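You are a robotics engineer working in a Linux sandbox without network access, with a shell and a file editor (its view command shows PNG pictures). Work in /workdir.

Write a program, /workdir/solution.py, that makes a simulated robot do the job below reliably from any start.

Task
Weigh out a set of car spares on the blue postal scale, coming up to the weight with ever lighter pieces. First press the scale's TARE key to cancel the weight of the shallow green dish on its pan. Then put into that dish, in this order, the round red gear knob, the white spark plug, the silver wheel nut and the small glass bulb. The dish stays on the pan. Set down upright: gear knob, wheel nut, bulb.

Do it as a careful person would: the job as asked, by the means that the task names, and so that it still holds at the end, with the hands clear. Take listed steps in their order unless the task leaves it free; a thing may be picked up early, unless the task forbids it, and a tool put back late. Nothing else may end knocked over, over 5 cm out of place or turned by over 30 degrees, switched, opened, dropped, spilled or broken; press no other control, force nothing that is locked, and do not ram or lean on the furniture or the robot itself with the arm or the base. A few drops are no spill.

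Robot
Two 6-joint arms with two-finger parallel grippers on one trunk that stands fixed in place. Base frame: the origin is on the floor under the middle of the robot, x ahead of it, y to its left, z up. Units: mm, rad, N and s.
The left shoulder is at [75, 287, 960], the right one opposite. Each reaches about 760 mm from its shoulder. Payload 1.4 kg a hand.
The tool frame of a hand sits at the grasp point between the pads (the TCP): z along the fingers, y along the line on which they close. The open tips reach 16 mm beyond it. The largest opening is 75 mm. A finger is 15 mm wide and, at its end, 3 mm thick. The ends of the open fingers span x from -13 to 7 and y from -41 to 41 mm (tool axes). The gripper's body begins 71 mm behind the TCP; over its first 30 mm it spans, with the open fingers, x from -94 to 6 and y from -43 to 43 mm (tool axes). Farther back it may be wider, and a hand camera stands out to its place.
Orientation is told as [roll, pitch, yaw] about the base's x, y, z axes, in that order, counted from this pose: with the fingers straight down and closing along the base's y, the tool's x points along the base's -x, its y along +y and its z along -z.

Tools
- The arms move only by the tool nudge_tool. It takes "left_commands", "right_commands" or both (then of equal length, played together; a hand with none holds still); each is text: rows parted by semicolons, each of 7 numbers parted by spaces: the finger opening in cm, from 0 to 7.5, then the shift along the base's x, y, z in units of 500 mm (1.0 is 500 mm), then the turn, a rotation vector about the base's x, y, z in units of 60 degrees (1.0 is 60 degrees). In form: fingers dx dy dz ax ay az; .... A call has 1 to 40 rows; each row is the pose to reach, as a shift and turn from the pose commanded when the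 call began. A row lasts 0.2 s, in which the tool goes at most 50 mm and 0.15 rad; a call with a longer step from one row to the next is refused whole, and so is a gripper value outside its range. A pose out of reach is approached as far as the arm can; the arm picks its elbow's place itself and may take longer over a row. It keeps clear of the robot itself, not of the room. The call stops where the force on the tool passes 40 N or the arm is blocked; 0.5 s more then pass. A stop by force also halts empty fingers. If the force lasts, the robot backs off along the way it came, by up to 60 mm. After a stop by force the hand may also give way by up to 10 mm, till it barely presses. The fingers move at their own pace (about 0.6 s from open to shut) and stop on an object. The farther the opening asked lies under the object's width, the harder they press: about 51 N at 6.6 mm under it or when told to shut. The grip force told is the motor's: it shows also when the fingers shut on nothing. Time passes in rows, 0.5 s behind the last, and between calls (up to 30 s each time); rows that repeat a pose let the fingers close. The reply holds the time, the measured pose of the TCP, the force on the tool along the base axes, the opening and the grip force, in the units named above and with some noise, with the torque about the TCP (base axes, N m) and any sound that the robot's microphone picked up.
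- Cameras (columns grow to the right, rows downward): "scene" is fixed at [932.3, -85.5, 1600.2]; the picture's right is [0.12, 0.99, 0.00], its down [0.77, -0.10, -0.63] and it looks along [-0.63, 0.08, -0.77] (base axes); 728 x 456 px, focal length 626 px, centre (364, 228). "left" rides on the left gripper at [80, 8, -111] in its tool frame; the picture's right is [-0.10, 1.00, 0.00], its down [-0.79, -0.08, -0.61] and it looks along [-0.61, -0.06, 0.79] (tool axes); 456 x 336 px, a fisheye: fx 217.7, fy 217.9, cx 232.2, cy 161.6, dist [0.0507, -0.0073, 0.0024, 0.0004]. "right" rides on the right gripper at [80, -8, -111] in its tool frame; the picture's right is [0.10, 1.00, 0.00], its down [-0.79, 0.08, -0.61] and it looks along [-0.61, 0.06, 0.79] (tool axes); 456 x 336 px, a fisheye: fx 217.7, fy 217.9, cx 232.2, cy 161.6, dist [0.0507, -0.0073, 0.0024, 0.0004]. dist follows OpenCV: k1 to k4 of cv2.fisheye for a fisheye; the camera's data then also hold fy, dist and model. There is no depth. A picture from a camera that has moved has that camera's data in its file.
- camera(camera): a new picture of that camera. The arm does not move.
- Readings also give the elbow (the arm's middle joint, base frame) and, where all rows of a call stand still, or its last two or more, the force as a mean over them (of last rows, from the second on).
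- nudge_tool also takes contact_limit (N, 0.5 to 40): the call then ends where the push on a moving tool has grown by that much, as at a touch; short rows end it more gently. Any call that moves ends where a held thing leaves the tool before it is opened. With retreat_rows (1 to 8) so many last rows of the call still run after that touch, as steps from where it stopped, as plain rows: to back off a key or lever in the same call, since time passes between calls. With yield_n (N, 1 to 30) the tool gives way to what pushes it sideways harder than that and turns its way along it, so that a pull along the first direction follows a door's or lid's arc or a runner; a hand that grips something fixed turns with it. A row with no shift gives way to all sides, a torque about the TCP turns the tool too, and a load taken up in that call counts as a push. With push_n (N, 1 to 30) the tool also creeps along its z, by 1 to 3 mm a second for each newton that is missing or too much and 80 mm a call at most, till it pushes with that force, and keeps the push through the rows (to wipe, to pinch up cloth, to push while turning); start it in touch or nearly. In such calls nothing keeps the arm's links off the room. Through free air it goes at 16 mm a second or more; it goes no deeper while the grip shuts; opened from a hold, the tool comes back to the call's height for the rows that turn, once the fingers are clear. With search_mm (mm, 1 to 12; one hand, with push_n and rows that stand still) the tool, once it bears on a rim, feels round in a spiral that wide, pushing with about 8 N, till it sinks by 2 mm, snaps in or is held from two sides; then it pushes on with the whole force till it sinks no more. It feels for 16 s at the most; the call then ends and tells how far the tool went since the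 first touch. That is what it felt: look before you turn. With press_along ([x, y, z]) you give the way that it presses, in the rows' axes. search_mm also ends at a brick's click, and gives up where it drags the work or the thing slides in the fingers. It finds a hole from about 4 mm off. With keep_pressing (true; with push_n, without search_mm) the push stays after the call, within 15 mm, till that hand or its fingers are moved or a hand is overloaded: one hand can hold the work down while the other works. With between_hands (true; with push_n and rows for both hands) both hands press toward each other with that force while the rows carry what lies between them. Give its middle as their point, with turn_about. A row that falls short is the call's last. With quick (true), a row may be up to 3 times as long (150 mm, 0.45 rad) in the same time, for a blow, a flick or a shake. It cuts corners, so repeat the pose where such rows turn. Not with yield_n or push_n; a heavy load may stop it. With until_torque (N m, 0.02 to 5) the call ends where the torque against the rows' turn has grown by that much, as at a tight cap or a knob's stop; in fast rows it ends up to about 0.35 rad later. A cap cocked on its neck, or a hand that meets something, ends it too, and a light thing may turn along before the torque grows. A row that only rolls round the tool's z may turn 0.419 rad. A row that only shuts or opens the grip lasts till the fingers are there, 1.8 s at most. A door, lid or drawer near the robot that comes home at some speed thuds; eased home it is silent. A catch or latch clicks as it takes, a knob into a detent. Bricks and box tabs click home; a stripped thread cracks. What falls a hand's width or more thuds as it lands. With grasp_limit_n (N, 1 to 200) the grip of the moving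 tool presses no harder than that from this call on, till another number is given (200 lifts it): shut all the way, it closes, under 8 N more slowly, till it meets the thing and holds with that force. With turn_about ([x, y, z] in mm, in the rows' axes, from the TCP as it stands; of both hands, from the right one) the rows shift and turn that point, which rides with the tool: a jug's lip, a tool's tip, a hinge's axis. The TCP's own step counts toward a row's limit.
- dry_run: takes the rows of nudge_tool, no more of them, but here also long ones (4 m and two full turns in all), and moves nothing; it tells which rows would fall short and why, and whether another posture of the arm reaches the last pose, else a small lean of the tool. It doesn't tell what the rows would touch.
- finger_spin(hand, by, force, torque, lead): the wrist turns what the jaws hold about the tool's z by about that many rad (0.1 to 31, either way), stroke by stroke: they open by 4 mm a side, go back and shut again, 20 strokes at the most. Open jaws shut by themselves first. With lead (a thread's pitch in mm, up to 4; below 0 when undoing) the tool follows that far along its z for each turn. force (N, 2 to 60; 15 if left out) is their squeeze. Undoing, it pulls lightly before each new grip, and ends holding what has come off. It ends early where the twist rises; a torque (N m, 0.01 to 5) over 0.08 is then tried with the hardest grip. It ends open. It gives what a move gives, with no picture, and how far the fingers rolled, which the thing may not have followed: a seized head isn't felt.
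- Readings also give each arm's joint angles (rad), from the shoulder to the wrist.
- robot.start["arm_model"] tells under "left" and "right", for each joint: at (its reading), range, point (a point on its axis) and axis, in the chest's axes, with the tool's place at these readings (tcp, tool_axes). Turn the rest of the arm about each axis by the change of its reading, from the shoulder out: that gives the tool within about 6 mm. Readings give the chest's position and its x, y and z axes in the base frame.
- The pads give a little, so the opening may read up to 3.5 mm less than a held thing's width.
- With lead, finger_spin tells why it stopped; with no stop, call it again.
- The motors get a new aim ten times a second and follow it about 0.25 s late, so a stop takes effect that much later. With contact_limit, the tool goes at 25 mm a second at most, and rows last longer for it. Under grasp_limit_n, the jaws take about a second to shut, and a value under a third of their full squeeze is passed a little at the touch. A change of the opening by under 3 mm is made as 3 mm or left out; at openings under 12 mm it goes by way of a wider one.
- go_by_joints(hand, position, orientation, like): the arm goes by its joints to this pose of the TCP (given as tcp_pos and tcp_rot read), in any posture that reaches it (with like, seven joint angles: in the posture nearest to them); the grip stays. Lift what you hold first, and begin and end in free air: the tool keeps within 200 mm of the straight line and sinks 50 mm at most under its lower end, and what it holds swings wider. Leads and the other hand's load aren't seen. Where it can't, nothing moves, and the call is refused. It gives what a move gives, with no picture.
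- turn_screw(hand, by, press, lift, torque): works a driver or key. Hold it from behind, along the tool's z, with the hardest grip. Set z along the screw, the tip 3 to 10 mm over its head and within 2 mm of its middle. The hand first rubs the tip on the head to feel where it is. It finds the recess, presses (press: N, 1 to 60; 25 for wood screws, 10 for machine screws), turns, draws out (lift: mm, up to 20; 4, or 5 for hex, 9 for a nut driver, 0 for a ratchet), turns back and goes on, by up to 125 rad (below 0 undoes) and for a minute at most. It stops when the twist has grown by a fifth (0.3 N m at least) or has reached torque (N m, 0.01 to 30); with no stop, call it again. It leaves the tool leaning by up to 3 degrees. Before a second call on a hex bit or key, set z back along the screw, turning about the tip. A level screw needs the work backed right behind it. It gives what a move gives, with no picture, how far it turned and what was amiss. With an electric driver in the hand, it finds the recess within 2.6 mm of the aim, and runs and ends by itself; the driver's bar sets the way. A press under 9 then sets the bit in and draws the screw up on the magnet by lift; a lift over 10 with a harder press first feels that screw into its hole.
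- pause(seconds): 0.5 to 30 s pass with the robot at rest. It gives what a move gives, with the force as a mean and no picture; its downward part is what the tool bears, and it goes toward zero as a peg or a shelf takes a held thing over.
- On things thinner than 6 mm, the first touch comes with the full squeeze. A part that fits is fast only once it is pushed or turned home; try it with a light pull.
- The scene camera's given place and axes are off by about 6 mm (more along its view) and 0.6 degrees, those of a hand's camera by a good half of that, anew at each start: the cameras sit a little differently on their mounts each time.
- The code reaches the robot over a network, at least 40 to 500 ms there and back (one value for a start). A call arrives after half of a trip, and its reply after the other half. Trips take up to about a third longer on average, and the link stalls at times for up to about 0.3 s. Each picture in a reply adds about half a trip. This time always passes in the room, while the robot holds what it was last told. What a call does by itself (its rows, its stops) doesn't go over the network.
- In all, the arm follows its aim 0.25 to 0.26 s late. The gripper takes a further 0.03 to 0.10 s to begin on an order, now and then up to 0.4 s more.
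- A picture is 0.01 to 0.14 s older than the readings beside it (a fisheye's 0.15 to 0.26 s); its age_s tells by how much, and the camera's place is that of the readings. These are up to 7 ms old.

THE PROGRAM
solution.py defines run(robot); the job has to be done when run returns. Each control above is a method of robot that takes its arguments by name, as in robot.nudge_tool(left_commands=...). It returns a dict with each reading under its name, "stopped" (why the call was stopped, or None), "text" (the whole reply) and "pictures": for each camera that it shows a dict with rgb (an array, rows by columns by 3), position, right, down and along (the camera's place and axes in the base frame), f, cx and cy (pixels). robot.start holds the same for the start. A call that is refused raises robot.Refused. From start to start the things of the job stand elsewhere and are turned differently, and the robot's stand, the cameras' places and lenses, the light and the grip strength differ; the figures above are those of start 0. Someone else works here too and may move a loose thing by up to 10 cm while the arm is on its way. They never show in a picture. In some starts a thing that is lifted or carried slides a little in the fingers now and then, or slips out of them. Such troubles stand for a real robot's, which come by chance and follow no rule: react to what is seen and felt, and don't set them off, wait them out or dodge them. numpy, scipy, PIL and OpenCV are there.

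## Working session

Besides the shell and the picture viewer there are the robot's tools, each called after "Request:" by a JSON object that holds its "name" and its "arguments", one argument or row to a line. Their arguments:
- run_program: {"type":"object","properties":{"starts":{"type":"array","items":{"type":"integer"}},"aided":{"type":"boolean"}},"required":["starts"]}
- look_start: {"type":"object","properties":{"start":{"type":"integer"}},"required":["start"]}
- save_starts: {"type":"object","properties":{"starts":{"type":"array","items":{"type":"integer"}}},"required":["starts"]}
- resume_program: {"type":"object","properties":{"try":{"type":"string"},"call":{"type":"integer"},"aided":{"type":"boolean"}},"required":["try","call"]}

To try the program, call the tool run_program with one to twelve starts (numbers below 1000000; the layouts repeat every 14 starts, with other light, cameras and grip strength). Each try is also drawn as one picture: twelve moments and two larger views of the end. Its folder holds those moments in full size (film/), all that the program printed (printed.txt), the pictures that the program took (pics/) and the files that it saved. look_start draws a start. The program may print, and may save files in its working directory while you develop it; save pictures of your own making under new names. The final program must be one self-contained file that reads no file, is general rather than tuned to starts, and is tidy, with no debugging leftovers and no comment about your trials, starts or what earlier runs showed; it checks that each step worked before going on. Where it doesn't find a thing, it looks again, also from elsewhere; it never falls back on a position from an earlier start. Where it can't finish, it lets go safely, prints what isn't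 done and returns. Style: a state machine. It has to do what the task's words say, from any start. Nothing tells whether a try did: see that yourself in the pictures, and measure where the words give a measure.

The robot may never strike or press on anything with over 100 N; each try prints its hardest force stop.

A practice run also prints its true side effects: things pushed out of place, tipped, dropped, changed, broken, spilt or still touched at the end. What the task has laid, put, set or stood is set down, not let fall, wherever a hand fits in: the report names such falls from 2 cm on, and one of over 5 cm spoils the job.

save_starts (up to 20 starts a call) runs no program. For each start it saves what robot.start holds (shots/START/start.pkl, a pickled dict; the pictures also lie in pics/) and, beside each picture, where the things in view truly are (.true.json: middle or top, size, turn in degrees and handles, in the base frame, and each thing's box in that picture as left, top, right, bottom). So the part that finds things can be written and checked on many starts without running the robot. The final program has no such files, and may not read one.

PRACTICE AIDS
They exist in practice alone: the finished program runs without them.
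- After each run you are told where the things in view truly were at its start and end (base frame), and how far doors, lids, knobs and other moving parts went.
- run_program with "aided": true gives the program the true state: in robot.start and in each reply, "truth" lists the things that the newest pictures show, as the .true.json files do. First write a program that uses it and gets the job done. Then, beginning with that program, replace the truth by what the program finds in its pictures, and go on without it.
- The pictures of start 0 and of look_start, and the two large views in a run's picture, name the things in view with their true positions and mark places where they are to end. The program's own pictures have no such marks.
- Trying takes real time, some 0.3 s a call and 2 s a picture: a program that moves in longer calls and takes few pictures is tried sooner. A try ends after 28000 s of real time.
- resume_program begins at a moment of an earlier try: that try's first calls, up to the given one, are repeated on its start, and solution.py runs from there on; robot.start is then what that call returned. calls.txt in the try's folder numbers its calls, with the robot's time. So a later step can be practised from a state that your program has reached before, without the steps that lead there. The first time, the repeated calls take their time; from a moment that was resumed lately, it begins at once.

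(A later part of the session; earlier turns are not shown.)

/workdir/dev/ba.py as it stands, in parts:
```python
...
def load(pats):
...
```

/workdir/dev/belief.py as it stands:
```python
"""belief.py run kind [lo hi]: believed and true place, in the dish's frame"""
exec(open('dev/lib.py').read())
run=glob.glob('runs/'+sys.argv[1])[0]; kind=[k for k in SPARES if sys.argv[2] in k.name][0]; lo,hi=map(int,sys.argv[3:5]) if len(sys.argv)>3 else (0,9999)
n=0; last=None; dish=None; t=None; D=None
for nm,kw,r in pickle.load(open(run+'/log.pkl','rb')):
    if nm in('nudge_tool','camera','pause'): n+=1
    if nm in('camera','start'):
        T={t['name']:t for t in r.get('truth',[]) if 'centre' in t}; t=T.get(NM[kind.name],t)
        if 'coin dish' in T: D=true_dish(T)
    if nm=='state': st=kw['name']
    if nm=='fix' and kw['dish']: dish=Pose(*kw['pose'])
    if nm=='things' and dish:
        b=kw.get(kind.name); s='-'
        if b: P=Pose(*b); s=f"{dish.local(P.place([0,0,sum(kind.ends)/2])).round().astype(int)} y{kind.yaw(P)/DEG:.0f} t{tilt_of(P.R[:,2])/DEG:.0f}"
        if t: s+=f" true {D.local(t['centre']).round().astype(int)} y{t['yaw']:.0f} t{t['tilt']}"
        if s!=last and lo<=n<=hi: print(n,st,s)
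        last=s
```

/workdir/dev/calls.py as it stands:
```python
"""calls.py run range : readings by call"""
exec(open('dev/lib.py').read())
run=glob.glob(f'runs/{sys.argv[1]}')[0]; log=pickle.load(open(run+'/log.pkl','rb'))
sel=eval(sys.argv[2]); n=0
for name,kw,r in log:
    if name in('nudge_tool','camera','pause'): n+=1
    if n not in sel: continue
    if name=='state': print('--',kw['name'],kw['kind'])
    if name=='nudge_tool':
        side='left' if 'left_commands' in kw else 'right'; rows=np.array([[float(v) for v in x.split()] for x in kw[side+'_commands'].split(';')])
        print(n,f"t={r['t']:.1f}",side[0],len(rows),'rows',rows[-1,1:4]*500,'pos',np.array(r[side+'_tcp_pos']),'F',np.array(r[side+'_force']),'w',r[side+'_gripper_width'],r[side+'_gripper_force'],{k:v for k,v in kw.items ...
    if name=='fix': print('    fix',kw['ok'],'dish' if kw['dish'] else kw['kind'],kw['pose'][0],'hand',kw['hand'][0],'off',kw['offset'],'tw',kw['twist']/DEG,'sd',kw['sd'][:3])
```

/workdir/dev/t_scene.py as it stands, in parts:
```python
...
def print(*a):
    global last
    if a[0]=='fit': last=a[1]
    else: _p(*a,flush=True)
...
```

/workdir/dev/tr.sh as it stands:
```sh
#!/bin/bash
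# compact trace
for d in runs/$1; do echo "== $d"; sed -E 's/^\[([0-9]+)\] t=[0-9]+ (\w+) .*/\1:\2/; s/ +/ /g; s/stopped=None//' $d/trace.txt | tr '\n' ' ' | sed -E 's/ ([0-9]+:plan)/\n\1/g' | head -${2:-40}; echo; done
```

Request:
{"name": "run_program", "arguments": {
  "starts": [30,106,109,111,134,136,139],
  "aided": true
}}

```text
start 30: the program ran to its end; ended at 321 s after 129 calls; force stops 0; side effects: none; picture: runs/023_start30/film.png
truly, at the start (base frame, mm): postal scale tare key middle [475.0, -63.0, 809.0], slid to -0.0 (shut 0.0, open 3.0); gear knob middle [552.0, -313.0, 804.0], turned 3.0 degrees; coin dish top [587.0, -5.0, 819.0], turned 1.0 degrees; spark plug middle [606.0, -154.0, 789.0], turned -39.0 degrees; wheel nut middle [511.0, 272.0, 793.0], turned -51.0 degrees; tail lamp bulb middle [567.0, 138.0, 790.0], turned 25.0 degrees; postal scale middle [560.0, -6.0, 798.0], turned -89.0 degrees; coin dish middle [587.0, -5.0, 822.0], turned 1.0 degrees
truly, at the end (base frame, mm): postal scale tare key middle [475.0, -63.0, 809.0], slid to -0.0 (shut 0.0, open 3.0); gear knob middle [534.0, -28.0, 844.0], turned -13.0 degrees; coin dish top [588.0, -5.0, 819.0], turned 1.0 degrees; spark plug middle [611.0, -22.0, 829.0], turned -90.0 degrees; wheel nut middle [576.0, 23.0, 833.0], turned -136.0 degrees; tail lamp bulb middle [629.0, 11.0, 830.0], turned 75.0 degrees; postal scale middle [560.0, -6.0, 798.0], turned -89.0 degrees; coin dish middle [588.0, -5.0, 822.0], turned 1.0 degrees
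truly, parts that move: postal scale tare key slides from 0 (shut) to 3 (open) mm: -0 at the start, -0 to 3 on the way, -0 at the end; postage meter print key slides from 0 (shut) to 3 (open) mm: -0 at the start, -0 to -0 on the way, -0 at the end
Done.

start 106: the program ran to its end; ended at 322 s after 145 calls; force stops 0; side effects: none; picture: runs/023_start106/film.png
truly, at the start (base frame, mm): postal scale tare key middle [436.0, -40.0, 809.0], slid to -0.0 (shut 0.0, open 3.0); gear knob middle [444.0, -183.0, 804.0], turned -167.0 degrees; coin dish top [546.0, 23.0, 819.0], turned 4.0 degrees; spark plug middle [560.0, -106.0, 789.0], turned -87.0 degrees; wheel nut middle [385.0, 237.0, 793.0], turned -11.0 degrees; tail lamp bulb middle [606.0, 176.0, 790.0], turned -129.0 degrees; postal scale middle [518.0, 21.0, 798.0], turned -86.0 degrees; coin dish middle [546.0, 23.0, 822.0], turned 4.0 degrees
truly, at the end (base frame, mm): postal scale tare key middle [436.0, -40.0, 809.0], slid to -0.0 (shut 0.0, open 3.0); gear knob middle [608.0, 26.0, 844.0], turned -121.0 degrees; coin dish top [546.0, 23.0, 819.0], turned 4.0 degrees; spark plug middle [525.0, -7.0, 829.0], turned -90.0 degrees; wheel nut middle [496.0, 38.0, 833.0], turned -13.0 degrees; tail lamp bulb middle [540.0, 33.0, 830.0], turned -135.0 degrees; postal scale middle [518.0, 21.0, 798.0], turned -86.0 degrees; coin dish middle [546.0, 23.0, 822.0], turned 4.0 degrees; envelope middle [690.0, 374.0, 782.0], turned -90.0 degrees
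truly, parts that move: postal scale tare key slides from 0 (shut) to 3 (open) mm: -0 at the start, -0 to 3 on the way, -0 at the end; postage meter print key slides from 0 (shut) to 3 (open) mm: -0 at the start, -0 to -0 on the way, -0 at the end; postage meter rate key slides from 0 (shut) to 3 (open) mm: -0 at the start, -0 to -0 on the way, -0 at the end
Done.

start 109: the program ran to its end; ended at 341 s after 143 calls; force stops 0; side effects: none; picture: runs/023_start109/film.png
truly, at the start (base frame, mm): postal scale tare key middle [438.0, -24.0, 809.0], slid to -0.0 (shut 0.0, open 3.0); gear knob middle [412.0, -253.0, 804.0], turned 70.0 degrees; coin dish top [549.0, 36.0, 819.0], turned 3.0 degrees; spark plug middle [607.0, -191.0, 789.0], turned 49.0 degrees; wheel nut middle [429.0, 322.0, 793.0], turned 92.0 degrees; tail lamp bulb middle [592.0, 274.0, 790.0], turned -103.0 degrees; postal scale middle [522.0, 35.0, 798.0], turned -87.0 degrees; coin dish middle [549.0, 36.0, 822.0], turned 3.0 degrees
truly, at the end (base frame, mm): postal scale tare key middle [438.0, -24.0, 809.0], slid to -0.0 (shut 0.0, open 3.0); gear knob middle [501.0, 16.0, 844.0], turned 100.0 degrees; coin dish top [549.0, 36.0, 819.0], turned 3.0 degrees; spark plug middle [574.0, 9.0, 829.0], turned 75.0 degrees; wheel nut middle [539.0, 65.0, 833.0], turned -30.0 degrees; tail lamp bulb middle [586.0, 59.0, 830.0], turned -120.0 degrees; postal scale middle [522.0, 35.0, 798.0], turned -87.0 degrees; coin dish middle [549.0, 36.0, 822.0], turned 3.0 degrees
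truly, parts that move: postal scale tare key slides from 0 (shut) to 3 (open) mm: -0 at the start, -0 to 3 on the way, -0 at the end; postage meter print key slides from 0 (shut) to 3 (open) mm: -0 at the start, -0 to -0 on the way, -0 at the end; postage meter rate key slides from 0 (shut) to 3 (open) mm: -0 at the start, -0 to -0 on the way, -0 at the end
Done.

start 111: the program ran to its end; ended at 565 s after 163 calls; force stops 0; side effects: wheel nut tipped; wheel nut was dropped, not set down; wheel nut was let fall 5 cm into its place; picture: runs/023_start111/film.png
truly, at the start (base frame, mm): postal scale tare key middle [437.0, -99.0, 809.0], slid to -0.0 (shut 0.0, open 3.0); gear knob middle [396.0, -328.0, 804.0], turned 21.0 degrees; coin dish top [554.0, -49.0, 819.0], turned -2.0 degrees; spark plug middle [613.0, -364.0, 789.0], turned 17.0 degrees; wheel nut middle [548.0, 99.0, 793.0], turned -42.0 degrees; tail lamp bulb middle [625.0, 228.0, 790.0], turned -42.0 degrees; postal scale middle [526.0, -47.0, 798.0], turned -92.0 degrees; coin dish middle [554.0, -49.0, 822.0], turned -2.0 degrees; rubber stamp middle [694.0, -165.0, 819.0], turned -92.0 degrees
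truly, at the end (base frame, mm): postal scale tare key middle [437.0, -99.0, 809.0], slid to -0.0 (shut 0.0, open 3.0); gear knob middle [521.0, -75.0, 844.0], turned 124.0 degrees; coin dish top [554.0, -49.0, 819.0], turned -2.0 degrees; spark plug middle [595.0, -47.0, 829.0], turned 151.0 degrees; wheel nut middle [525.0, 90.0, 790.0], turned -129.0 degrees; tail lamp bulb middle [625.0, 228.0, 790.0], turned -42.0 degrees; postal scale middle [526.0, -47.0, 798.0], turned -92.0 degrees; coin dish middle [554.0, -49.0, 822.0], turned -2.0 degrees; rubber stamp middle [694.0, -165.0, 819.0], turned -92.0 degrees; envelope middle [738.0, 284.0, 782.0], turned -96.0 degrees
truly, parts that move: postal scale tare key slides from 0 (shut) to 3 (open) mm: -0 at the start, -0 to 3 on the way, -0 at the end; postage meter print key slides from 0 (shut) to 3 (open) mm: -0 at the start, -0 to -0 on the way, -0 at the end; postage meter rate key slides from 0 (shut) to 3 (open) mm: -0 at the start, -0 to -0 on the way, -0 at the end
descend: the wheel nut is not where it was
carry: stopped in row 7 (left hand): the held thing left the tool; the commanded pose is now the measured one
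approach: the wheel nut is not where it was
descend: the wheel nut is not where it was
Giving up: too many tries to find the wheel nut
Not done: wheel nut, bulb

start 134: the program ran to its end; ended at 757 s after 236 calls; force stops 0; side effects: none; picture: runs/023_start134/film.png
truly, at the start (base frame, mm): postal scale tare key middle [436.0, -41.0, 809.0], slid to -0.0 (shut 0.0, open 3.0); gear knob middle [444.0, -183.0, 804.0], turned -167.0 degrees; coin dish top [546.0, 23.0, 819.0], turned 4.0 degrees; spark plug middle [560.0, -107.0, 789.0], turned -87.0 degrees; wheel nut middle [385.0, 236.0, 793.0], turned -11.0 degrees; tail lamp bulb middle [606.0, 176.0, 790.0], turned -129.0 degrees; postal scale middle [518.0, 21.0, 798.0], turned -86.0 degrees; coin dish middle [546.0, 23.0, 822.0], turned 4.0 degrees; rubber stamp middle [698.0, -76.0, 819.0], turned -86.0 degrees
truly, at the end (base frame, mm): postal scale tare key middle [436.0, -41.0, 809.0], slid to -0.0 (shut 0.0, open 3.0); gear knob middle [488.0, -8.0, 844.0], turned -98.0 degrees; coin dish top [546.0, 22.0, 819.0], turned 4.0 degrees; spark plug middle [572.0, 8.0, 829.0], turned -76.0 degrees; wheel nut middle [499.0, 48.0, 833.0], turned -30.0 degrees; tail lamp bulb middle [549.0, 45.0, 830.0], turned -120.0 degrees; postal scale middle [518.0, 21.0, 798.0], turned -86.0 degrees; coin dish middle [546.0, 22.0, 822.0], turned 4.0 degrees; envelope middle [690.0, 374.0, 782.0], turned -90.0 degrees
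truly, parts that move: postal scale tare key slides from 0 (shut) to 3 (open) mm: -0 at the start, -0 to 3 on the way, -0 at the end; postage meter print key slides from 0 (shut) to 3 (open) mm: -0 at the start, -0 to -0 on the way, -0 at the end
carry: stopped in row 9 (right hand): the held thing left the tool; the commanded pose is now the measured one
close: the fingers closed to 0 mm on the wheel nut
Done.

start 136: the program ran to its end; ended at 300 s after 133 calls; force stops 0; side effects: none; picture: runs/023_start136/film.png
truly, at the start (base frame, mm): postal scale tare key middle [420.0, -87.0, 809.0], slid to -0.0 (shut 0.0, open 3.0); gear knob middle [530.0, -215.0, 804.0], turned -160.0 degrees; coin dish top [537.0, -40.0, 819.0], turned -4.0 degrees; spark plug middle [437.0, -321.0, 789.0], turned 50.0 degrees; wheel nut middle [408.0, 201.0, 793.0], turned -65.0 degrees; tail lamp bulb middle [532.0, 122.0, 790.0], turned 120.0 degrees; postal scale middle [510.0, -38.0, 798.0], turned -94.0 degrees; coin dish middle [537.0, -40.0, 822.0], turned -4.0 degrees; rubber stamp middle [674.0, -160.0, 819.0], turned -94.0 degrees
truly, at the end (base frame, mm): postal scale tare key middle [420.0, -87.0, 809.0], slid to -0.0 (shut 0.0, open 3.0); gear knob middle [593.0, -32.0, 844.0], turned -160.0 degrees; coin dish top [537.0, -40.0, 819.0], turned -4.0 degrees; spark plug middle [517.0, -59.0, 829.0], turned 90.0 degrees; wheel nut middle [484.0, -17.0, 833.0], turned -59.0 degrees; tail lamp bulb middle [534.0, -24.0, 830.0], turned 60.0 degrees; coin dish middle [537.0, -40.0, 822.0], turned -4.0 degrees; postal scale middle [510.0, -38.0, 798.0], turned -94.0 degrees; rubber stamp middle [674.0, -160.0, 819.0], turned -94.0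 degrees; envelope middle [730.0, 287.0, 782.0], turned -98.0 degrees
truly, parts that move: postal scale tare key slides from 0 (shut) to 3 (open) mm: -0 at the start, -0 to 3 on the way, -0 at the end; postage meter print key slides from 0 (shut) to 3 (open) mm: -0 at the start, -0 to -0 on the way, -0 at the end
Done.

start 139: the program ran to its end; ended at 397 s after 192 calls; force stops 0; side effects: none; picture: runs/023_start139/film.png
truly, at the start (base frame, mm): postal scale tare key middle [437.0, -99.0, 809.0], slid to -0.0 (shut 0.0, open 3.0); gear knob middle [396.0, -328.0, 804.0], turned 21.0 degrees; coin dish top [554.0, -49.0, 819.0], turned -2.0 degrees; spark plug middle [613.0, -364.0, 789.0], turned 17.0 degrees; wheel nut middle [548.0, 99.0, 793.0], turned -42.0 degrees; tail lamp bulb middle [625.0, 228.0, 790.0], turned -42.0 degrees; postal scale middle [526.0, -47.0, 798.0], turned -92.0 degrees; coin dish middle [554.0, -49.0, 822.0], turned -2.0 degrees; rubber stamp middle [694.0, -165.0, 819.0], turned -92.0 degrees
truly, at the end (base frame, mm): postal scale tare key middle [437.0, -99.0, 809.0], slid to -0.0 (shut 0.0, open 3.0); gear knob middle [521.0, -74.0, 844.0], turned 96.0 degrees; coin dish top [554.0, -49.0, 819.0], turned -2.0 degrees; spark plug middle [588.0, -43.0, 827.0], turned -16.0 degrees; wheel nut middle [511.0, -21.0, 833.0], turned -76.0 degrees; tail lamp bulb middle [562.0, -30.0, 838.0], turned -147.0 degrees; postal scale middle [526.0, -47.0, 798.0], turned -92.0 degrees; coin dish middle [554.0, -49.0, 822.0], turned -2.0 degrees; rubber stamp middle [694.0, -165.0, 819.0], turned -92.0 degrees
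truly, parts that move: postal scale tare key slides from 0 (shut) to 3 (open) mm: -0 at the start, -0 to 3 on the way, -0 at the end; postage meter print key slides from 0 (shut) to 3 (open) mm: -0 at the start, -0 to -0 on the way, -0 at the end; postage meter rate key slides from 0 (shut) to 3 (open) mm: -0 at the start, -0 to -0 on the way, -0 at the end
set_down: the left hand came down on something
Done.
```

```bash
cd /workdir; ls runs | tail -25 | tr '\n' ' '; python3 dev/rep.py '023*' | cut -c1-200; dev/tr.sh '023*start111' 60; dev/tr.sh '023*start139' 60
```

```text
018_start3 018_start5 018_start6 018_start7 019_start3 019_start6 020_start23 020_start24 020_start25 020_start26 020_start27 020_start28 020_start29 020_start30 020_start31 020_start32 020_start33 020_start34 023_start106 023_start109 023_start111 023_start134 023_start136 023_start139 023_start30 023_start106 [62 -1]t0 [-23 -28]t0 [-49  18]t0 [-5 10]t0 minfit 0.49 mindish 0.65 plans 6 grips 4 Done.
023_start109 [-49 -17]t0 [ 24 -28]t0 [-8 29]t0 [38 21]t0 minfit 0.45 mindish 0.68 plans 6 grips 4 Done.
023_start111 [-32 -27]t0 [41  3]t0 [-34 138]t90 [ 61 279]t0 minfit 0.41 mindish 0.5 plans 19 grips 3 Not done: wheel nut, bulb
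  83-86 descend/ nut:  nut [614 100 793 -49   0] d[66  1]
  103-110 survey/ nut:  nut [ 525   90  790 -129   90] d[-89 -10]
023_start134 [-60 -26]t0 [ 25 -16]t0 [-45  29]t0 [ 5 23]t0 minfit 0.49 mindish 0.62 plans 23 grips 7 Done.
  15-18 seek/ nut: knob [ 537 -161  804 -160    0] d[93 22]
  32-38 survey/knob: knob [ 527 -310  802 -154  103] d[ -10 -149]
  55-65 inspect/knob: knob [ 446 -228  799  -63   68] d[-81  82]
  174-178 survey/ nut:  nut [380 245 793  16   0] d[-5  9]
023_start136 [55 12]t0 [-19 -20]t0 [-54  19]t0 [-4 16]t0 minfit 0.49 mindish 0.71 plans 6 grips 4 Done.
023_start139 [-32 -26]t0 [34  7]t90 [-44  26]t0 [ 7 19]t21 minfit 0.43 mindish 0.55 plans 9 grips 5 Done.
  138-153 inspect/bulb: plug [588 -42 827  43  90] d[-8  7]
  179-181 set_down/bulb: plug [588 -42 827 -30  90] d[0 0]
  181-190 inspect/bulb: plug [588 -43 827 -16  90] d[ 0 -1]
  181-190 inspect/bulb: bulb [ 562  -30  838 -147   21] d[ 0 -4]
023_start30 [-54 -22]t0 [ 23 -17]t0 [-12  28]t0 [41 15]t0 minfit 0.44 mindish 0.68 plans 7 grips 4 Done.
== runs/023_start111
0:survey fit 0.81 fit 0.6 fit 0.59 fit None 1:tare dish 0.75 dish 0.82 dish 0.83 display 58  ['heard: click'] dish 0.88 display 34
15:plan 15:seek dish 0.78 fit 0.5 20:survey fit 0.9 fit 0.68 fit 0.69 fit None
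22:plan  r h-30 l22 o75 [ 381. -320. 810.]>h75 l22 c1/2 at [-33. -30. 30.] 22:approach fit 0.98 24:descend fit 0.99 miss  fit 0.89 miss [1.9 0.3 1.7] fit 0.92 miss [0.8 0.1 0.4] 31:close width 42.8 32:aim  r >h75 l23 c1/2 at [-33. -30. 30.] 32:carry 34:set_down dish 0.84 dish 0.84 rest [1.2 0.7 2.9] 44:inspect fit 0.93 45:survey fit 0.82 fit 0.68 fit 0.69 fit None
47:plan  r h-73 l38 o46 [ 599. -366. 789.]>h45 l37 c7/12 at [44. -0. 9.] 47:approach fit 0.76 49:descend fit 0.71 miss  fit 0.65 miss [1. 3.3 1. ] fit 0.65 miss [2.5 0.4 0.7] 62:close width 14.5 63:aim  r >h60 l38 c7/9 at [44. 10. 9.] 63:carry 66:set_down dish 0.79 dish 0.5 rest [3.5 0.8 0.9] 76:inspect fit 0.73 77:survey fit 0.83 fit 0.72 fit 0.68 fit None
79:plan  l h-25 l30 o50 [525. 109. 789.]>h-75 l30 c2/7 at [-44. 20. 9.] 79:approach fit 0.62
81:plan  l h-51 l23 o50 [527. 107. 789.]>h0 l22 c1/10 at [-55. 30. 9.] 81:approach fit 0.65 83:descend fit None descend: the wheel nut is not where it was 86:recover 87:survey fit 0.81 fit 0.73 fit 0.69 fit None
89:plan 89:seek fit 0.59 91:survey fit 0.82 fit 0.73 fit 0.69 fit 0.41
93:plan  l h9 l30 o50 [590. 108. 789.]>h-45 l30 c3/10 at [-55. 20. 9.] 93:approach fit 0.63 95:descend fit 0.61 miss  fit 0.66 miss [2.1 1.3 1. ] 103:close width 19.6 104:aim  l >h-60 l30 c3/7 at [-44. 20. 9.] 104:carry   carry: stopped in row 7 (left hand): the held thing left the tool; the commanded pose is now the measured one 107:recover 108:survey fit 0.8 fit 0.73 fit 0.69 fit 0.51
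110:plan  l h-74 l30 o50 [509. 94. 789.]>h0 l30 c3/10 at [-55. 30. 9.] 110:approach fit 0.48
112:plan  l h-44 l23 r-7 o41 [498. 91. 790.]>h75 l22 c11/49 at [-90. 300. -29.] 112:approach fit None approach: the wheel nut is not where it was 114:recover 114:survey fit 0.82 fit 0.73 fit 0.68 fit 0.48
116:plan  l h-51 l38 o50 [515. 97. 790.]>h75 l37 c6/45 at [-90. 300. -28.] 116:approach fit 0.49 118:descend fit 0.46 miss  fit None descend: the wheel nut is not where it was 128:recover 129:survey fit 0.83 fit 0.73 fit 0.69 fit None
131:plan 131:seek fit None 133:survey fit 0.8 fit 0.72 fit 0.69 fit None
135:plan 135:seek fit None 137:survey fit 0.84 fit 0.73 fit 0.68 fit None
139:plan 139:seek fit None 141:survey fit 0.83 fit 0.73 fit 0.69 fit None
143:plan 143:seek fit None 145:survey fit 0.83 fit 0.73 fit 0.69 fit None
147:plan 147:seek fit None 149:survey fit 0.81 fit 0.73 fit 0.68 fit 0.46
151:plan 151:seek fit None 153:survey fit 0.83 fit 0.72 fit 0.69 fit None
155:plan 155:seek fit None 157:survey fit 0.83 fit 0.73 fit 0.68 fit None
159:plan 159:seek fit None 161:survey fit 0.83 fit 0.72 fit 0.69 fit None
163:plan 163:seek Giving up: too many tries to find the wheel nut 163:finish Not done: wheel nut, bulb 
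== runs/023_start139
0:survey fit 0.89 fit 0.68 fit 0.64 fit None 1:tare dish 0.77 dish 0.77 dish 0.82 display 58  ['heard: click'] dish 0.86 display 34
15:plan 15:seek dish 0.78 fit 0.43 20:survey fit 0.98 fit 0.77 fit None fit None
22:plan  r h0 l22 o75 [ 389. -328. 810.]>h75 l22 c1/2 at [-33. -30. 30.] 22:approach fit 0.99 24:descend fit 1.01 miss  fit 0.92 miss [0.8 1.4 0.7] 29:close width 42.9 30:aim  r >h75 l22 c1/2 at [-33. -30. 30.] 30:carry 32:set_down dish 0.88 dish 0.86 rest [1.9 0.2 1.7] 41:inspect fit 0.93 42:survey fit None fit 0.77 fit None fit None
44:plan  r h-73 l38 o46 [ 612. -375. 789.]>h45 l37 c7/12 at [44. -0. 9.] 44:approach fit 0.73 46:descend fit 0.76 miss  fit 0.65 miss [3. 1.8 0.8] fit 0.63 miss [5.2 0.4 0.7] fit 0.64 miss [3.3 1.4 1.5] 66:close width 14.1 67:aim  r >h75 l38 c7/16 at [55. 10. 9.] 67:carry 69:set_down dish 0.75 70:aim  r >h60 l38 c7/8 at [44. 10. 9.] 70:carry 73:set_down dish 0.89 dish 0.73 rest [5.3 3.6 0.5] 83:inspect fit 0.72 84:survey fit None fit 0.63 fit None fit None
86:plan  l h0 l23 o50 [531. 105. 789.]>h-75 l30 c1/4 at [-44. 30. 10.] 86:approach fit 0.58
88:plan  l h-39 l23 o50 [532. 103. 789.]>h-75 l30 c1/4 at [-44. 30. 10.] 88:approach fit 0.58
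90:plan  l h-50 l30 o50 [536. 96. 789.]>h-75 l30 c3/4 at [-44. 30. 9.] 90:approach fit 0.66 92:descend fit 0.66 miss  fit 0.64 miss [1.7 5.4 1.5] fit 0.6 miss [0.1 0.4 1. ] 106:close width 19.5 107:aim  l >h-75 l30 c3/4 at [-44. 30. 9.] 107:carry 109:set_down dish 0.85 dish 0.78 rest [ 0.4 -0.6 2.9] 118:inspect fit 0.56 119:survey fit None fit 0.64 fit None fit None
121:plan  l h48 l38 o50 [613. 231. 790.]>h-60 l37 c6/15 at [-0. 20. 10.] 121:approach fit 0.81 123:descend fit 0.65 miss  fit 0.59 miss [0.7 0.3 1.1] 132:close width 17.6 133:aim  l >h-60 l38 c6/15 at [11. 20. 10.] 133:carry 135:set_down dish 0.67 dish 0.61 set_down: the left hand came down on something 142:recover 142:aim  l >h50 l38 c6/0 at [ 63. 282. -29.] 142:carry 145:set_down rest [ 1. -0.1 -1.3] 152:inspect fit 0.82 153:survey fit None fit 0.45 fit None fit None
155:plan  l h51 l45 o50 [612. 232. 790.]>h-90 l45 c14/60 at [-11. 20. 11.] 155:approach fit 0.78 157:descend fit 0.59 miss  fit 0.66 miss [2.6 3.9 0.5] fit 0.69 miss [0.1 1.3 0.8] 175:close width 17.6 176:aim  l >h-60 l45 c14/24 at [11. 20. 10.] 176:carry 178:set_down dish 0.57 dish 0.55 rest [10. -4.9 14. ] 189:inspect fit 0.6 190:survey fit None fit 0.46 fit None fit None
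192:plan 192:finish Done. 
```

```bash
cd /workdir && cat dev/show.py; python3 dev/calls.py '023*start139' 'range(133,143)' | cut -c1-200; python3 dev/belief.py '023*start139' plug; python3 - <<'E'
import pickle
log=pickle.load(open('runs/023_start139/log.pkl','rb'))
n=0;o=[]
for nm,kw,r in log:
    if nm in('nudge_tool','camera','pause'): n+=1
    if nm=='state': st=kw['name']
    if nm=='camera': o.append(f"{n}{kw['camera'][0]}:{st[:4]}")
print(' '.join(o))
E
```

```text
"""show.py run first last [cols] [scale] : hand pictures with the fitted outlines"""
exec(open('dev/lib.py').read())
run=glob.glob(f'runs/{sys.argv[1]}')[0]; log=pickle.load(open(run+'/log.pkl','rb'))
sel=eval(sys.argv[2]); cols=int(sys.argv[3]) if len(sys.argv)>3 else 4; z=float(sys.argv[4]) if len(sys.argv)>4 else 1
K={k.name:k for k in SPARES}; ims=[]; n=0; state=''
for i,(name,kw,r) in enumerate(log):
    if name=='state': state=kw['name']
    if name in('nudge_tool','camera','pause'): n+=1
    if name!='camera' or n not in sel: continue
    v=View(r['pictures'][kw['camera']]); im=cv2.resize(v.rgb.astype(np.uint8),(int(456*z),int(336*z)),interpolation=cv2.INTER_CUBIC); lab=f'{n} {state}'
    fx=[]
    for l in log[i+1:]:
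        if l[0]!='fix': break
        fx.append(l[1])
    lab+=' '+' '.join('%.2f'%f.get('share',0) for f in fx)
    for f in fx[-1:]:
        pieces=[DISH,DISPLAY] if f['dish'] else K[f['kind']].pieces; P=Pose(*f['pose']); C=Pose(*f['cam'])
        for a,b in (v.project(P.place(outline(v,C,pieces,P)[0]),C)+.5)*z:
            if 0<=a<456*z-1 and 0<=b<336*z-1: im[int(b),int(a)]=(0,255,255) if f['ok'] else (255,0,255)
    cv2.putText(im,lab,(2,12),0,0.45,(0,0,0),3);cv2.putText(im,lab,(2,12),0,0.45,(255,255,0),1)
    ims.append(im if kw['camera']=='scene' and 0 else im[:int(float(os.environ.get('H',240))*z)] if kw['camera']!='scene' else cv2.resize(v.rgb.astype(np.uint8),(int(456*z),int(float(os.environ.get('H',240))*z))))
sheet(ims,cols)
133 t=289.4 l 3 rows [0. 0. 0.] pos [622.9 233.3 795.9] F [-1.9  0.8 -0.2] w 17.6 6.5 {'grasp_limit_n': 8} 
-- aim bulb
-- carry bulb
134 t=290.8 l 4 rows [ 7.4 -1.7 27.3] pos [628.4 232.2 813.4] F [ 6.2 -2.2 -2.1] w 17.6 6.9  
135 t=297.4 l 30 rows [ -55.1 -262.6   54.7] pos [575.8 -28.4 882.2] F [-13.4   7.3  -1.3] w 17.6 6.3  
-- set_down bulb
    fix True dish [543.1 -48.7 820. ] hand [561.9 -23.1 883.8] off [-13.9   5.3   1.6] tw [-2.4  0.3 -2.2] sd [0.7 0.8 0.3]
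137 t=299.4 l 6 rows [ -6.4  -6.6 -36.2] pos [573.  -35.2 854.9] F [-10.7   5.2   1.2] w 17.6 7.2  
    fix True dish [543.1 -48.7 820. ] hand [558.6 -31.  855.4] off [-14.4   4.2   0.5] tw [-2.4 -0.2 -2.2] sd [0.6 0.6 0.2]
139 t=300.7 l 3 rows [ -6.5   7.4 -13.2] pos [573.  -35.1 854.5] F [ 1.7 -1.5  4.8] w 17.6 6.8  
140 t=301.7 l 2 rows [-4.5  4.3 -6.2] pos [573.2 -35.1 854.1] F [-5.6  3.   3.8] w 17.6 6.4  
141 t=302.7 l 2 rows [-3.9  4.1 -4.8] pos [573.2 -34.8 853.9] F [ 3.7 -1.7  5.2] w 17.6 6.8  
142 t=303.7 l 2 rows [-4.2  3.7 -5.4] pos [572.7 -34.3 853.1] F [ 4.3 -1.7  7.1] w 17.6 6.5  
-- recover bulb
-- aim bulb
-- carry bulb
15 tare [  72 -313  -31] y-73 t90 true [  70 -313  -31] y17 t0
41 set_down [  73 -313  -31] y-73 t90 true [  70 -313  -31] y17 t0
46 approach [  72 -314  -31] y-72 t90 true [  70 -313  -31] y17 t0
67 close - true [  70 -313  -31] y17 t0
70 set_down - true [59 -3 47] y165 t7
83 set_down [44  4  9] y60 t90 true [36  3 35] y148 t3
84 inspect [44  3  9] y60 t90 true [42  1  9] y148 t0
153 inspect [44  3  9] y60 t90 true [34  8  7] y43 t90
189 set_down [44  3  9] y60 t90 true [34  8  7] y-30 t90
190 inspect [44  3  9] y60 t90 true [34  7  7] y-16 t90
1s:surv 4r:tare 6r:tare 9r:tare 15r:tare 18l:seek 20l:seek 22s:surv 24r:appr 27r:desc 29r:desc 33r:set_ 35r:set_ 42r:insp 44s:surv 46r:appr 49r:desc 55r:desc 60r:desc 66r:desc 70r:set_ 74r:set_ 76r:set_ 84r:insp 86s:surv 88l:appr 90l:appr 92l:appr 95l:desc 100l:desc 106l:desc 110l:set_ 112l:set_ 119l:insp 121s:surv 123l:appr 126l:desc 132l:desc 136l:set_ 138l:set_ 153l:insp 155s:surv 157l:appr 160l:desc 169l:desc 175l:desc 179l:set_ 181l:set_ 190l:insp 192s:surv
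```

```bash
cd /workdir && H=280 python3 dev/show.py '023*start139' '[1,22,121,119,136,138,179,181,190]' 3 1.2
```

```text
(no output)
```

View /workdir/pics/m.png

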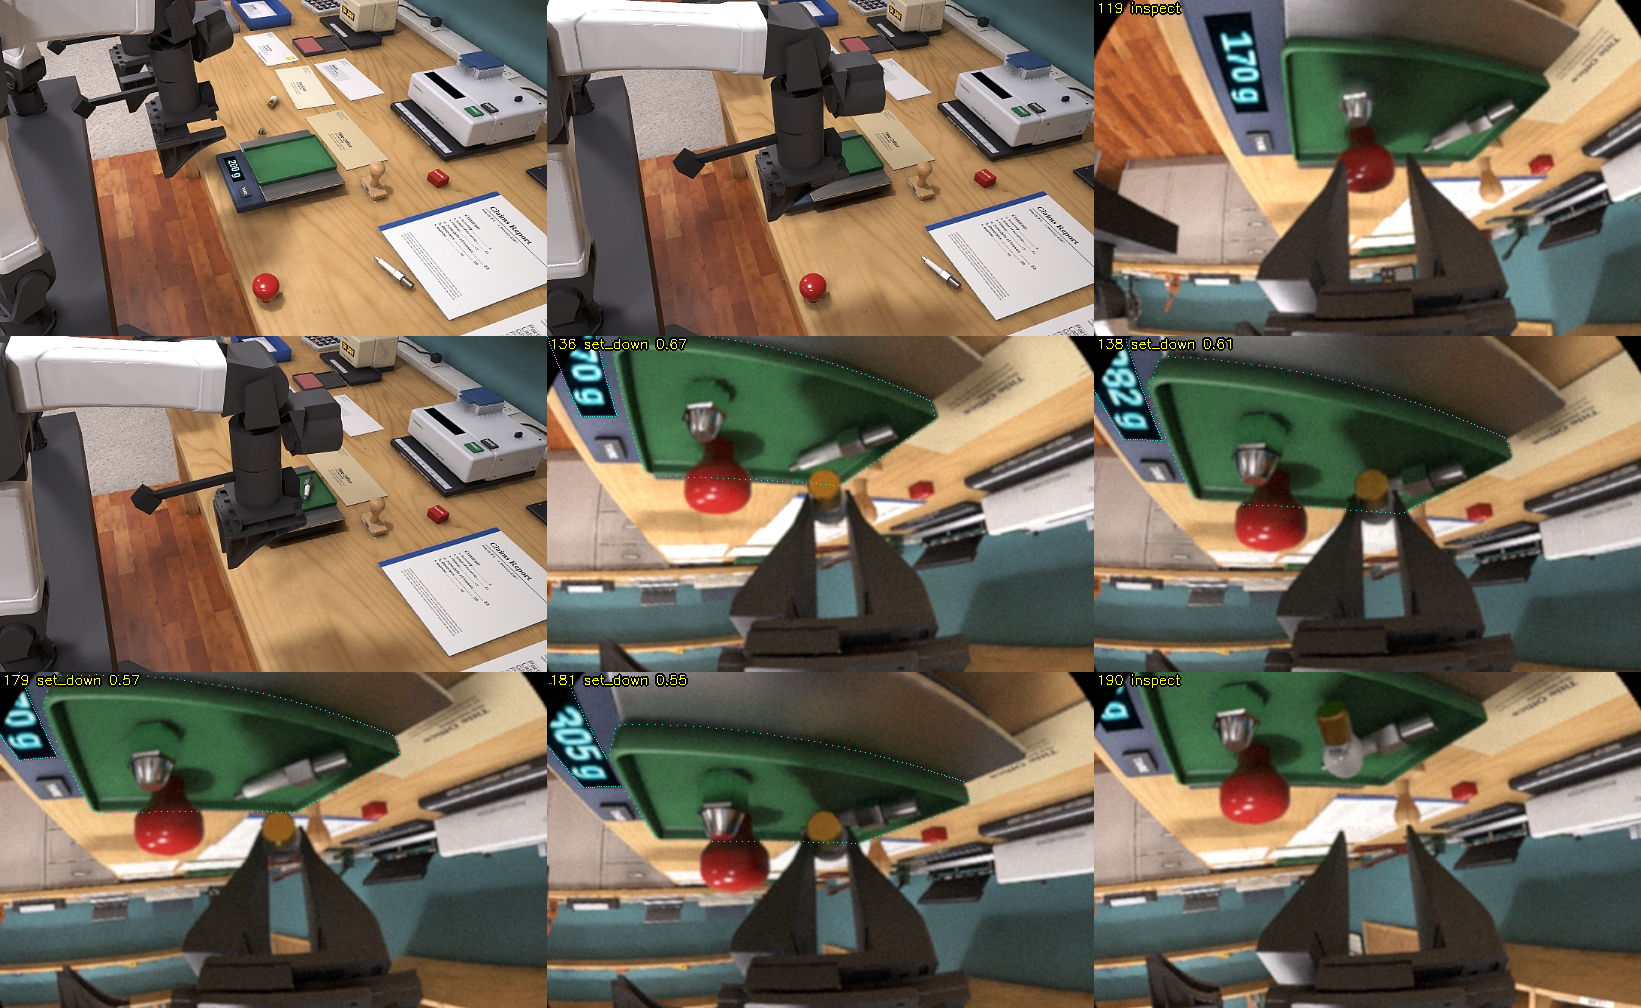

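```bash
cd /workdir && cat > dev/pics.py <<'E'
import pickle,sys,glob
log=pickle.load(open(glob.glob('runs/'+sys.argv[1])[0]+'/log.pkl','rb'))
n=0;o=[]
for nm,kw,r in log:
    if nm in('nudge_tool','camera','pause'): n+=1
    if nm=='state': st=kw['name']
    if nm=='camera': o.append(f"{n}{kw['camera'][0]}:{st[:4]}")
print(' '.join(o))
E
python3 dev/pics.py '023*start111';  python3 dev/belief.py '023*start111' nut; H=280 python3 dev/show.py '023*start111' '[110,112,114,118,121,128,133,137,141]' 3 1.2
```

```text
1s:surv 4r:tare 6r:tare 9r:tare 15r:tare 18l:seek 20l:seek 22s:surv 24r:appr 27r:desc 29r:desc 31r:desc 35r:set_ 37r:set_ 45r:insp 47s:surv 49r:appr 52r:desc 57r:desc 62r:desc 67r:set_ 69r:set_ 77r:insp 79s:surv 81l:appr 83l:appr 86l:desc 89s:surv 91l:seek 93s:surv 95l:appr 98l:desc 103l:desc 110s:surv 112l:appr 114l:appr 116s:surv 118l:appr 121l:desc 128l:desc 131s:surv 133l:seek 135s:surv 137l:seek 139s:surv 141r:seek 143s:surv 145l:seek 147s:surv 149l:seek 151s:surv 153r:seek 155s:surv 157l:seek 159s:surv 161r:seek 163s:surv
15 tare - true [-11 148 -27] y-42 t0
20 seek [-21 153 -27] y5 t0 true [-11 148 -27] y-42 t0
81 approach [-19 150 -27] y-21 t0 true [-11 148 -27] y-42 t0
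83 approach [-19 150 -27] y-17 t0 true [-11 148 -27] y-42 t0
87 recover - true [ 55 151 -27] y-49 t0
91 seek [ 43 155 -27] y-21 t0 true [ 55 151 -27] y-49 t0
95 approach [ 44 156 -27] y-20 t0 true [ 55 151 -27] y-49 t0
103 descend [ 43 156 -27] y-19 t0 true [ 55 151 -27] y-49 t0
104 close - true [ 55 151 -27] y-49 t0
110 survey [-36 137 -27] y16 t0 true [-34 138 -30] y-129 t90
112 approach [-44 131 -30] y-44 t90 true [-34 138 -30] y-129 t90
114 recover - true [-34 138 -30] y-129 t90
116 survey [-28 137 -30] y-51 t90 true [-34 138 -30] y-129 t90
118 approach [-30 136 -30] y-57 t90 true [-34 138 -30] y-129 t90
129 recover - true [-34 138 -30] y-129 t90
151 survey [-64 -37  10] y-105 t90 true [-34 138 -30] y-129 t90
151 plan - true [-34 138 -30] y-129 t90
```

View /workdir/pics/m.png

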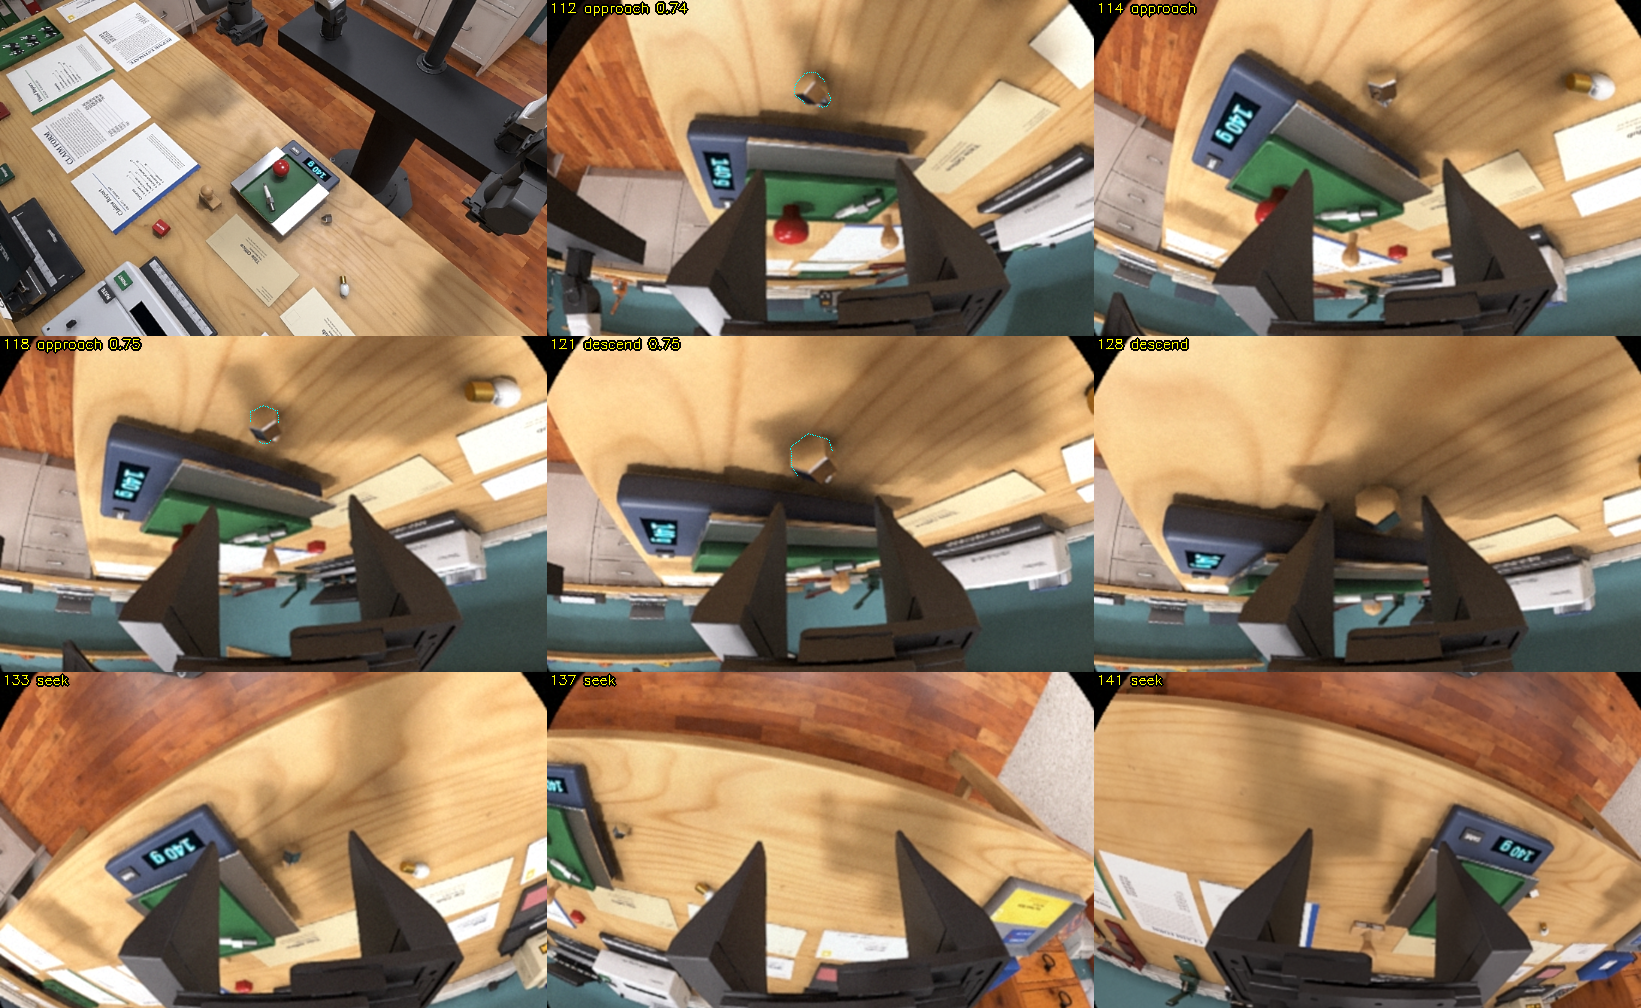

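```bash
cd /workdir && dev/tr.sh '023*start134' 60 | cut -c1-420; python3 dev/pics.py '023*start134' | tr ' ' '\n' | tail -32 | tr '\n' ' '; python3 - <<'E'
import pickle,os,numpy as np
o=[]
for n in sorted(map(int,os.listdir('shots'))):
    s=pickle.load(open(f'shots/{n}/start.pkl','rb')); p=s['pictures']['scene']; o.append((*np.round(p['position'],-1).astype(int),n))
print(' '.join('%d,%d,%d(%d)'%a for a in sorted(o)))
print(s['arm_model']['left']['range'])
E
```

```text
== runs/023_start134
0:survey fit 0.76 fit 0.68 fit 0.5 fit None 1:tare dish 0.88 dish 0.82 dish 0.79 display 60  ['heard: click'] dish 0.89 display 34
15:plan 15:seek dish 0.89 fit 0.5 20:survey fit 0.83 fit 0.74 fit 0.59 fit 0.49
22:plan  r h45 l38 o75 [ 551. -161. 810.]>h15 l38 c5/8 at [55. -0. 30.] 22:approach fit 0.9 24:descend fit 0.89 miss  fit 0.61 miss [0.4 0.9 0.5] 32:close width 42.8 33:aim  r >h30 l38 c5/7 at [ 55. -10. 30.] 33:carry   carry: stopped in row 9 (right hand): the held thing left the tool; the commanded pose is now the measured one 35:recover 36:survey fit 0.76 fit 0.76 fit 0.59 fit 0.49
38:plan  r h56 l-7 o75 [ 541. -308. 802.]>h90 l51 r-26 c8/21 at [55. 30. 31.] 38:approach fit 0.9
40:plan  r h-47 l23 o75 [ 534. -304. 802.]>h-15 l-13 c1/18 at [-130. -240. -18.] 40:approach fit 0.87 42:descend fit 0.82 miss  fit 0.86 miss [1.6 1.1 1.2] fit 0.86 miss [0.1 1.1 0.3] 55:close width 43.0 56:aim  r >h-15 l-12 c1/18 at [-130. -240. -18.] 56:carry 58:set_down rest [-0.1 0.2 1.9] 64:inspect fit 0.91 65:survey fit 0.89 fit 0.75 fit 0.59 fit 0.49
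67:plan  r h-19 l30 o75 [ 448. -222. 802.]>h-75 l-38 c2/8 at [-55. -30. 30.] 67:approach fit 0.95
69:plan  r h15 l15 o75 [ 449. -221. 810.]>h15 l15 c0/2 at [-55. -10. 30.] 69:approach fit 0.91
71:plan  r h-20 l30 o75 [ 450. -220. 802.]>h-75 l-38 c2/8 at [-55. -30. 30.] 71:approach fit 0.97
73:plan  r h15 l22 o75 [ 449. -220. 810.]>h15 l22 c1/2 at [-55. -10. 30.] 73:approach fit 0.92
75:plan  r h-18 l30 o75 [ 450. -219. 802.]>h-75 l-38 c2/8 at [-55. -30. 30.] 75:approach fit 0.94
77:plan  r h15 l23 o75 [ 448. -219. 810.]>h15 l22 c1/2 at [-55. -10. 30.] 77:approach fit 0.91
79:plan  r h-19 l30 o75 [ 450. -218. 802.]>h-75 l-38 c2/8 at [-55. -30. 30.] 79:approach fit 0.96
81:plan  r h15 l22 o75 [ 449. -219. 810.]>h15 l22 c1/2 at [-55. -10. 30.] 81:approach fit 0.91
83:plan  r h-21 l30 o75 [ 451. -217. 802.]>h-75 l-38 c2/8 at [-55. -30. 30.] 83:approach fit 0.92
85:plan  r h15 l22 o75 [ 449. -219. 810.]>h15 l22 c1/2 at [-55. -10. 30.] 85:approach fit 0.91
87:plan  r h-19 l30 o75 [ 451. -217. 802.]>h-75 l-38 c2/8 at [-55. -30. 30.] 87:approach fit 0.95
89:plan  r h15 l15 o75 [ 448. -219. 810.]>h-15 l15 c0/5 at [-55. -20. 30.] 89:approach fit 0.9
91:plan  r h-20 l30 o75 [ 450. -216. 802.]>h-75 l-38 c2/8 at [-55. -30. 30.] 91:approach fit 0.92 93:descend fit 0.92 miss  fit 0.9 miss [1.4 2.5 0.6] 99:close width 43.0 100:aim  r >h-75 l-38 r-6 c2/9 at [-55. -30. 30.] 100:carry 102:set_down dish 0.95 dish 0.98 rest [-0.3 2.5 3.8] 111:inspect fit 0.99 112:survey fit 0.68 fit 0.75 fit 0.58 fit 0.49
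114:plan  r h3 l30 r7 o37 [ 562. -107. 789.]>h15 l30 c26/26 at [ 11. -20. 9.] 114:approach fit 0.74 116:descend fit 0.69 miss  fit 0.64 miss [0.7 4.6 0.8] fit 0.62 miss [2.1 3.7 0.8] fit 0.67 miss [0.3 1.6 0.9] 140:close width 14.6 141:aim  r >h15 l30 c26/26 at [ 11. -20. 9.] 141:carry 143:set_down dish 0.97 dish 0.87 rest [3.8 2.2 1.1] 152:inspect fit 0.64 153:survey fit 0.65 fit 0.74 fit 0.59 fit 0.49
155:plan  l h-8 l22 o50 [392. 243. 789.]>h-90 l22 c1/2 at [-44. 30. 9.] 155:approach fit 0.64 157:descend fit 0.68 miss  fit 0.73 miss [1.4 9. 0.1] fit 0.72 miss [1.1 3.2 0.5] 174:close width 0.0 close: the fingers closed to 0 mm on the wheel nut 175:recover 176:survey fit 0.66 fit 0.74 fit 0.58 fit 0.5
178:plan  l h48 l23 o50 [392. 242. 789.]>h-90 l22 c2/3 at [-44. 30. 9.] 178:approach fit 0.62
180:plan  l h-39 l22 o50 [371. 257. 789.]>h-90 l22 c1/3 at [-44. 30. 9.] 180:approach fit 0.67 182:descend fit 0.64 miss  fit 0.69 miss [0.5 2. 0.9] 190:close width 19.4 191:aim  l >h-90 l22 c1/2 at [-44. 30. 9.] 191:carry 193:set_down dish 0.73 dish 0.62 rest [ 0.5 0.6 -0.2] 203:inspect fit 0.74 204:survey fit 0.67 fit 0.74 fit 0.59 fit 0.58
206:plan  l h-40 l30 o50 [622. 175. 790.]>h-30 l30 c2/7 at [11. 20. 11.] 206:approach fit 0.89 208:descend fit 0.81 miss  fit 0.72 miss [1.9 2.4 0.6] 218:close width 17.8 219:aim  l >h-30 l30 c2/4 at [11. 20. 10.] 219:carry 221:set_down dish 0.91 dish 0.77 rest [ 0.3 -0. 1.8] 233:inspect fit 0.85 234:survey fit 0.69 fit 0.75 fit 0.66 fit 0.6
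236:plan 236:finish Done. 
105r:set_ 112r:insp 114s:surv 116r:appr 119r:desc 125r:desc 133r:desc 140r:desc 144r:set_ 146r:set_ 153r:insp 155s:surv 157l:appr 160l:desc 166l:desc 174l:desc 178s:surv 180l:appr 182l:appr 185l:desc 190l:desc 194l:set_ 196l:set_ 204l:insp 206s:surv 208l:appr 211l:desc 218l:desc 222l:set_ 224l:set_ 234l:insp 236s:surv 240,-750,1450(139) 340,-640,1390(118) 390,-700,1410(107) 500,-750,1520(126) 570,-600,1510(121) 600,530,1570(109) 660,-510,1470(110) 780,460,1540(12) 790,-330,1520(8) 800,270,1600(120) 820,-660,1790(137) 820,100,1570(122) 830,-500,1330(113) 840,-500,1400(10) 840,-240,1610(135) 840,220,1640(111) 850,-160,1580(105) 860,190,1560(129) 880,-680,1360(130) 880,-40,1610(11) 880,330,1540(123) 880,490,1350(117) 890,-220,1550(115) 890,90,1590(5) 900,-640,1360(106) 900,-100,1570(17) 900,190,1540(132) 900,380,1360(133) 920,-510,1410(112) 920,-360,1600(116) 930,-520,1360(131) 930,-90,1460(1) 930,-90,1600(0) 940,-260,1390(15) 950,-360,1310(127) 950,-90,1560(128) 950,290,1430(138) 950,460,1880(9) 960,-20,1350(124) 960,-10,1630(4) 970,-130,1450(136) 970,70,1490(104) 970,100,1490(6) 970,210,1500(19) 990,-100,1460(119) 1000,-290,1310(134) 1000,-200,1580(125) 1000,0,1450(7) 1000,60,1400(108) 1000,360,1880(100) 1000,400,1340(114) 1000,410,1330(16) 1010,-430,1470(13) 1020,-260,1390(3) 1020,130,1490(2) 1020,190,1520(18) 1020,270,1480(102) 1030,-130,1490(103) 1060,-490,1760(101) 1070,-700,1680(14)
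[[-2.58309, 3.01942], [-1.53589, 2.05949], [0.0, 0.0], [0.03491, 3.05433], [-1.53589, 1.53589], [0.03491, 3.10669], [-2.05949, 2.05949]]
```

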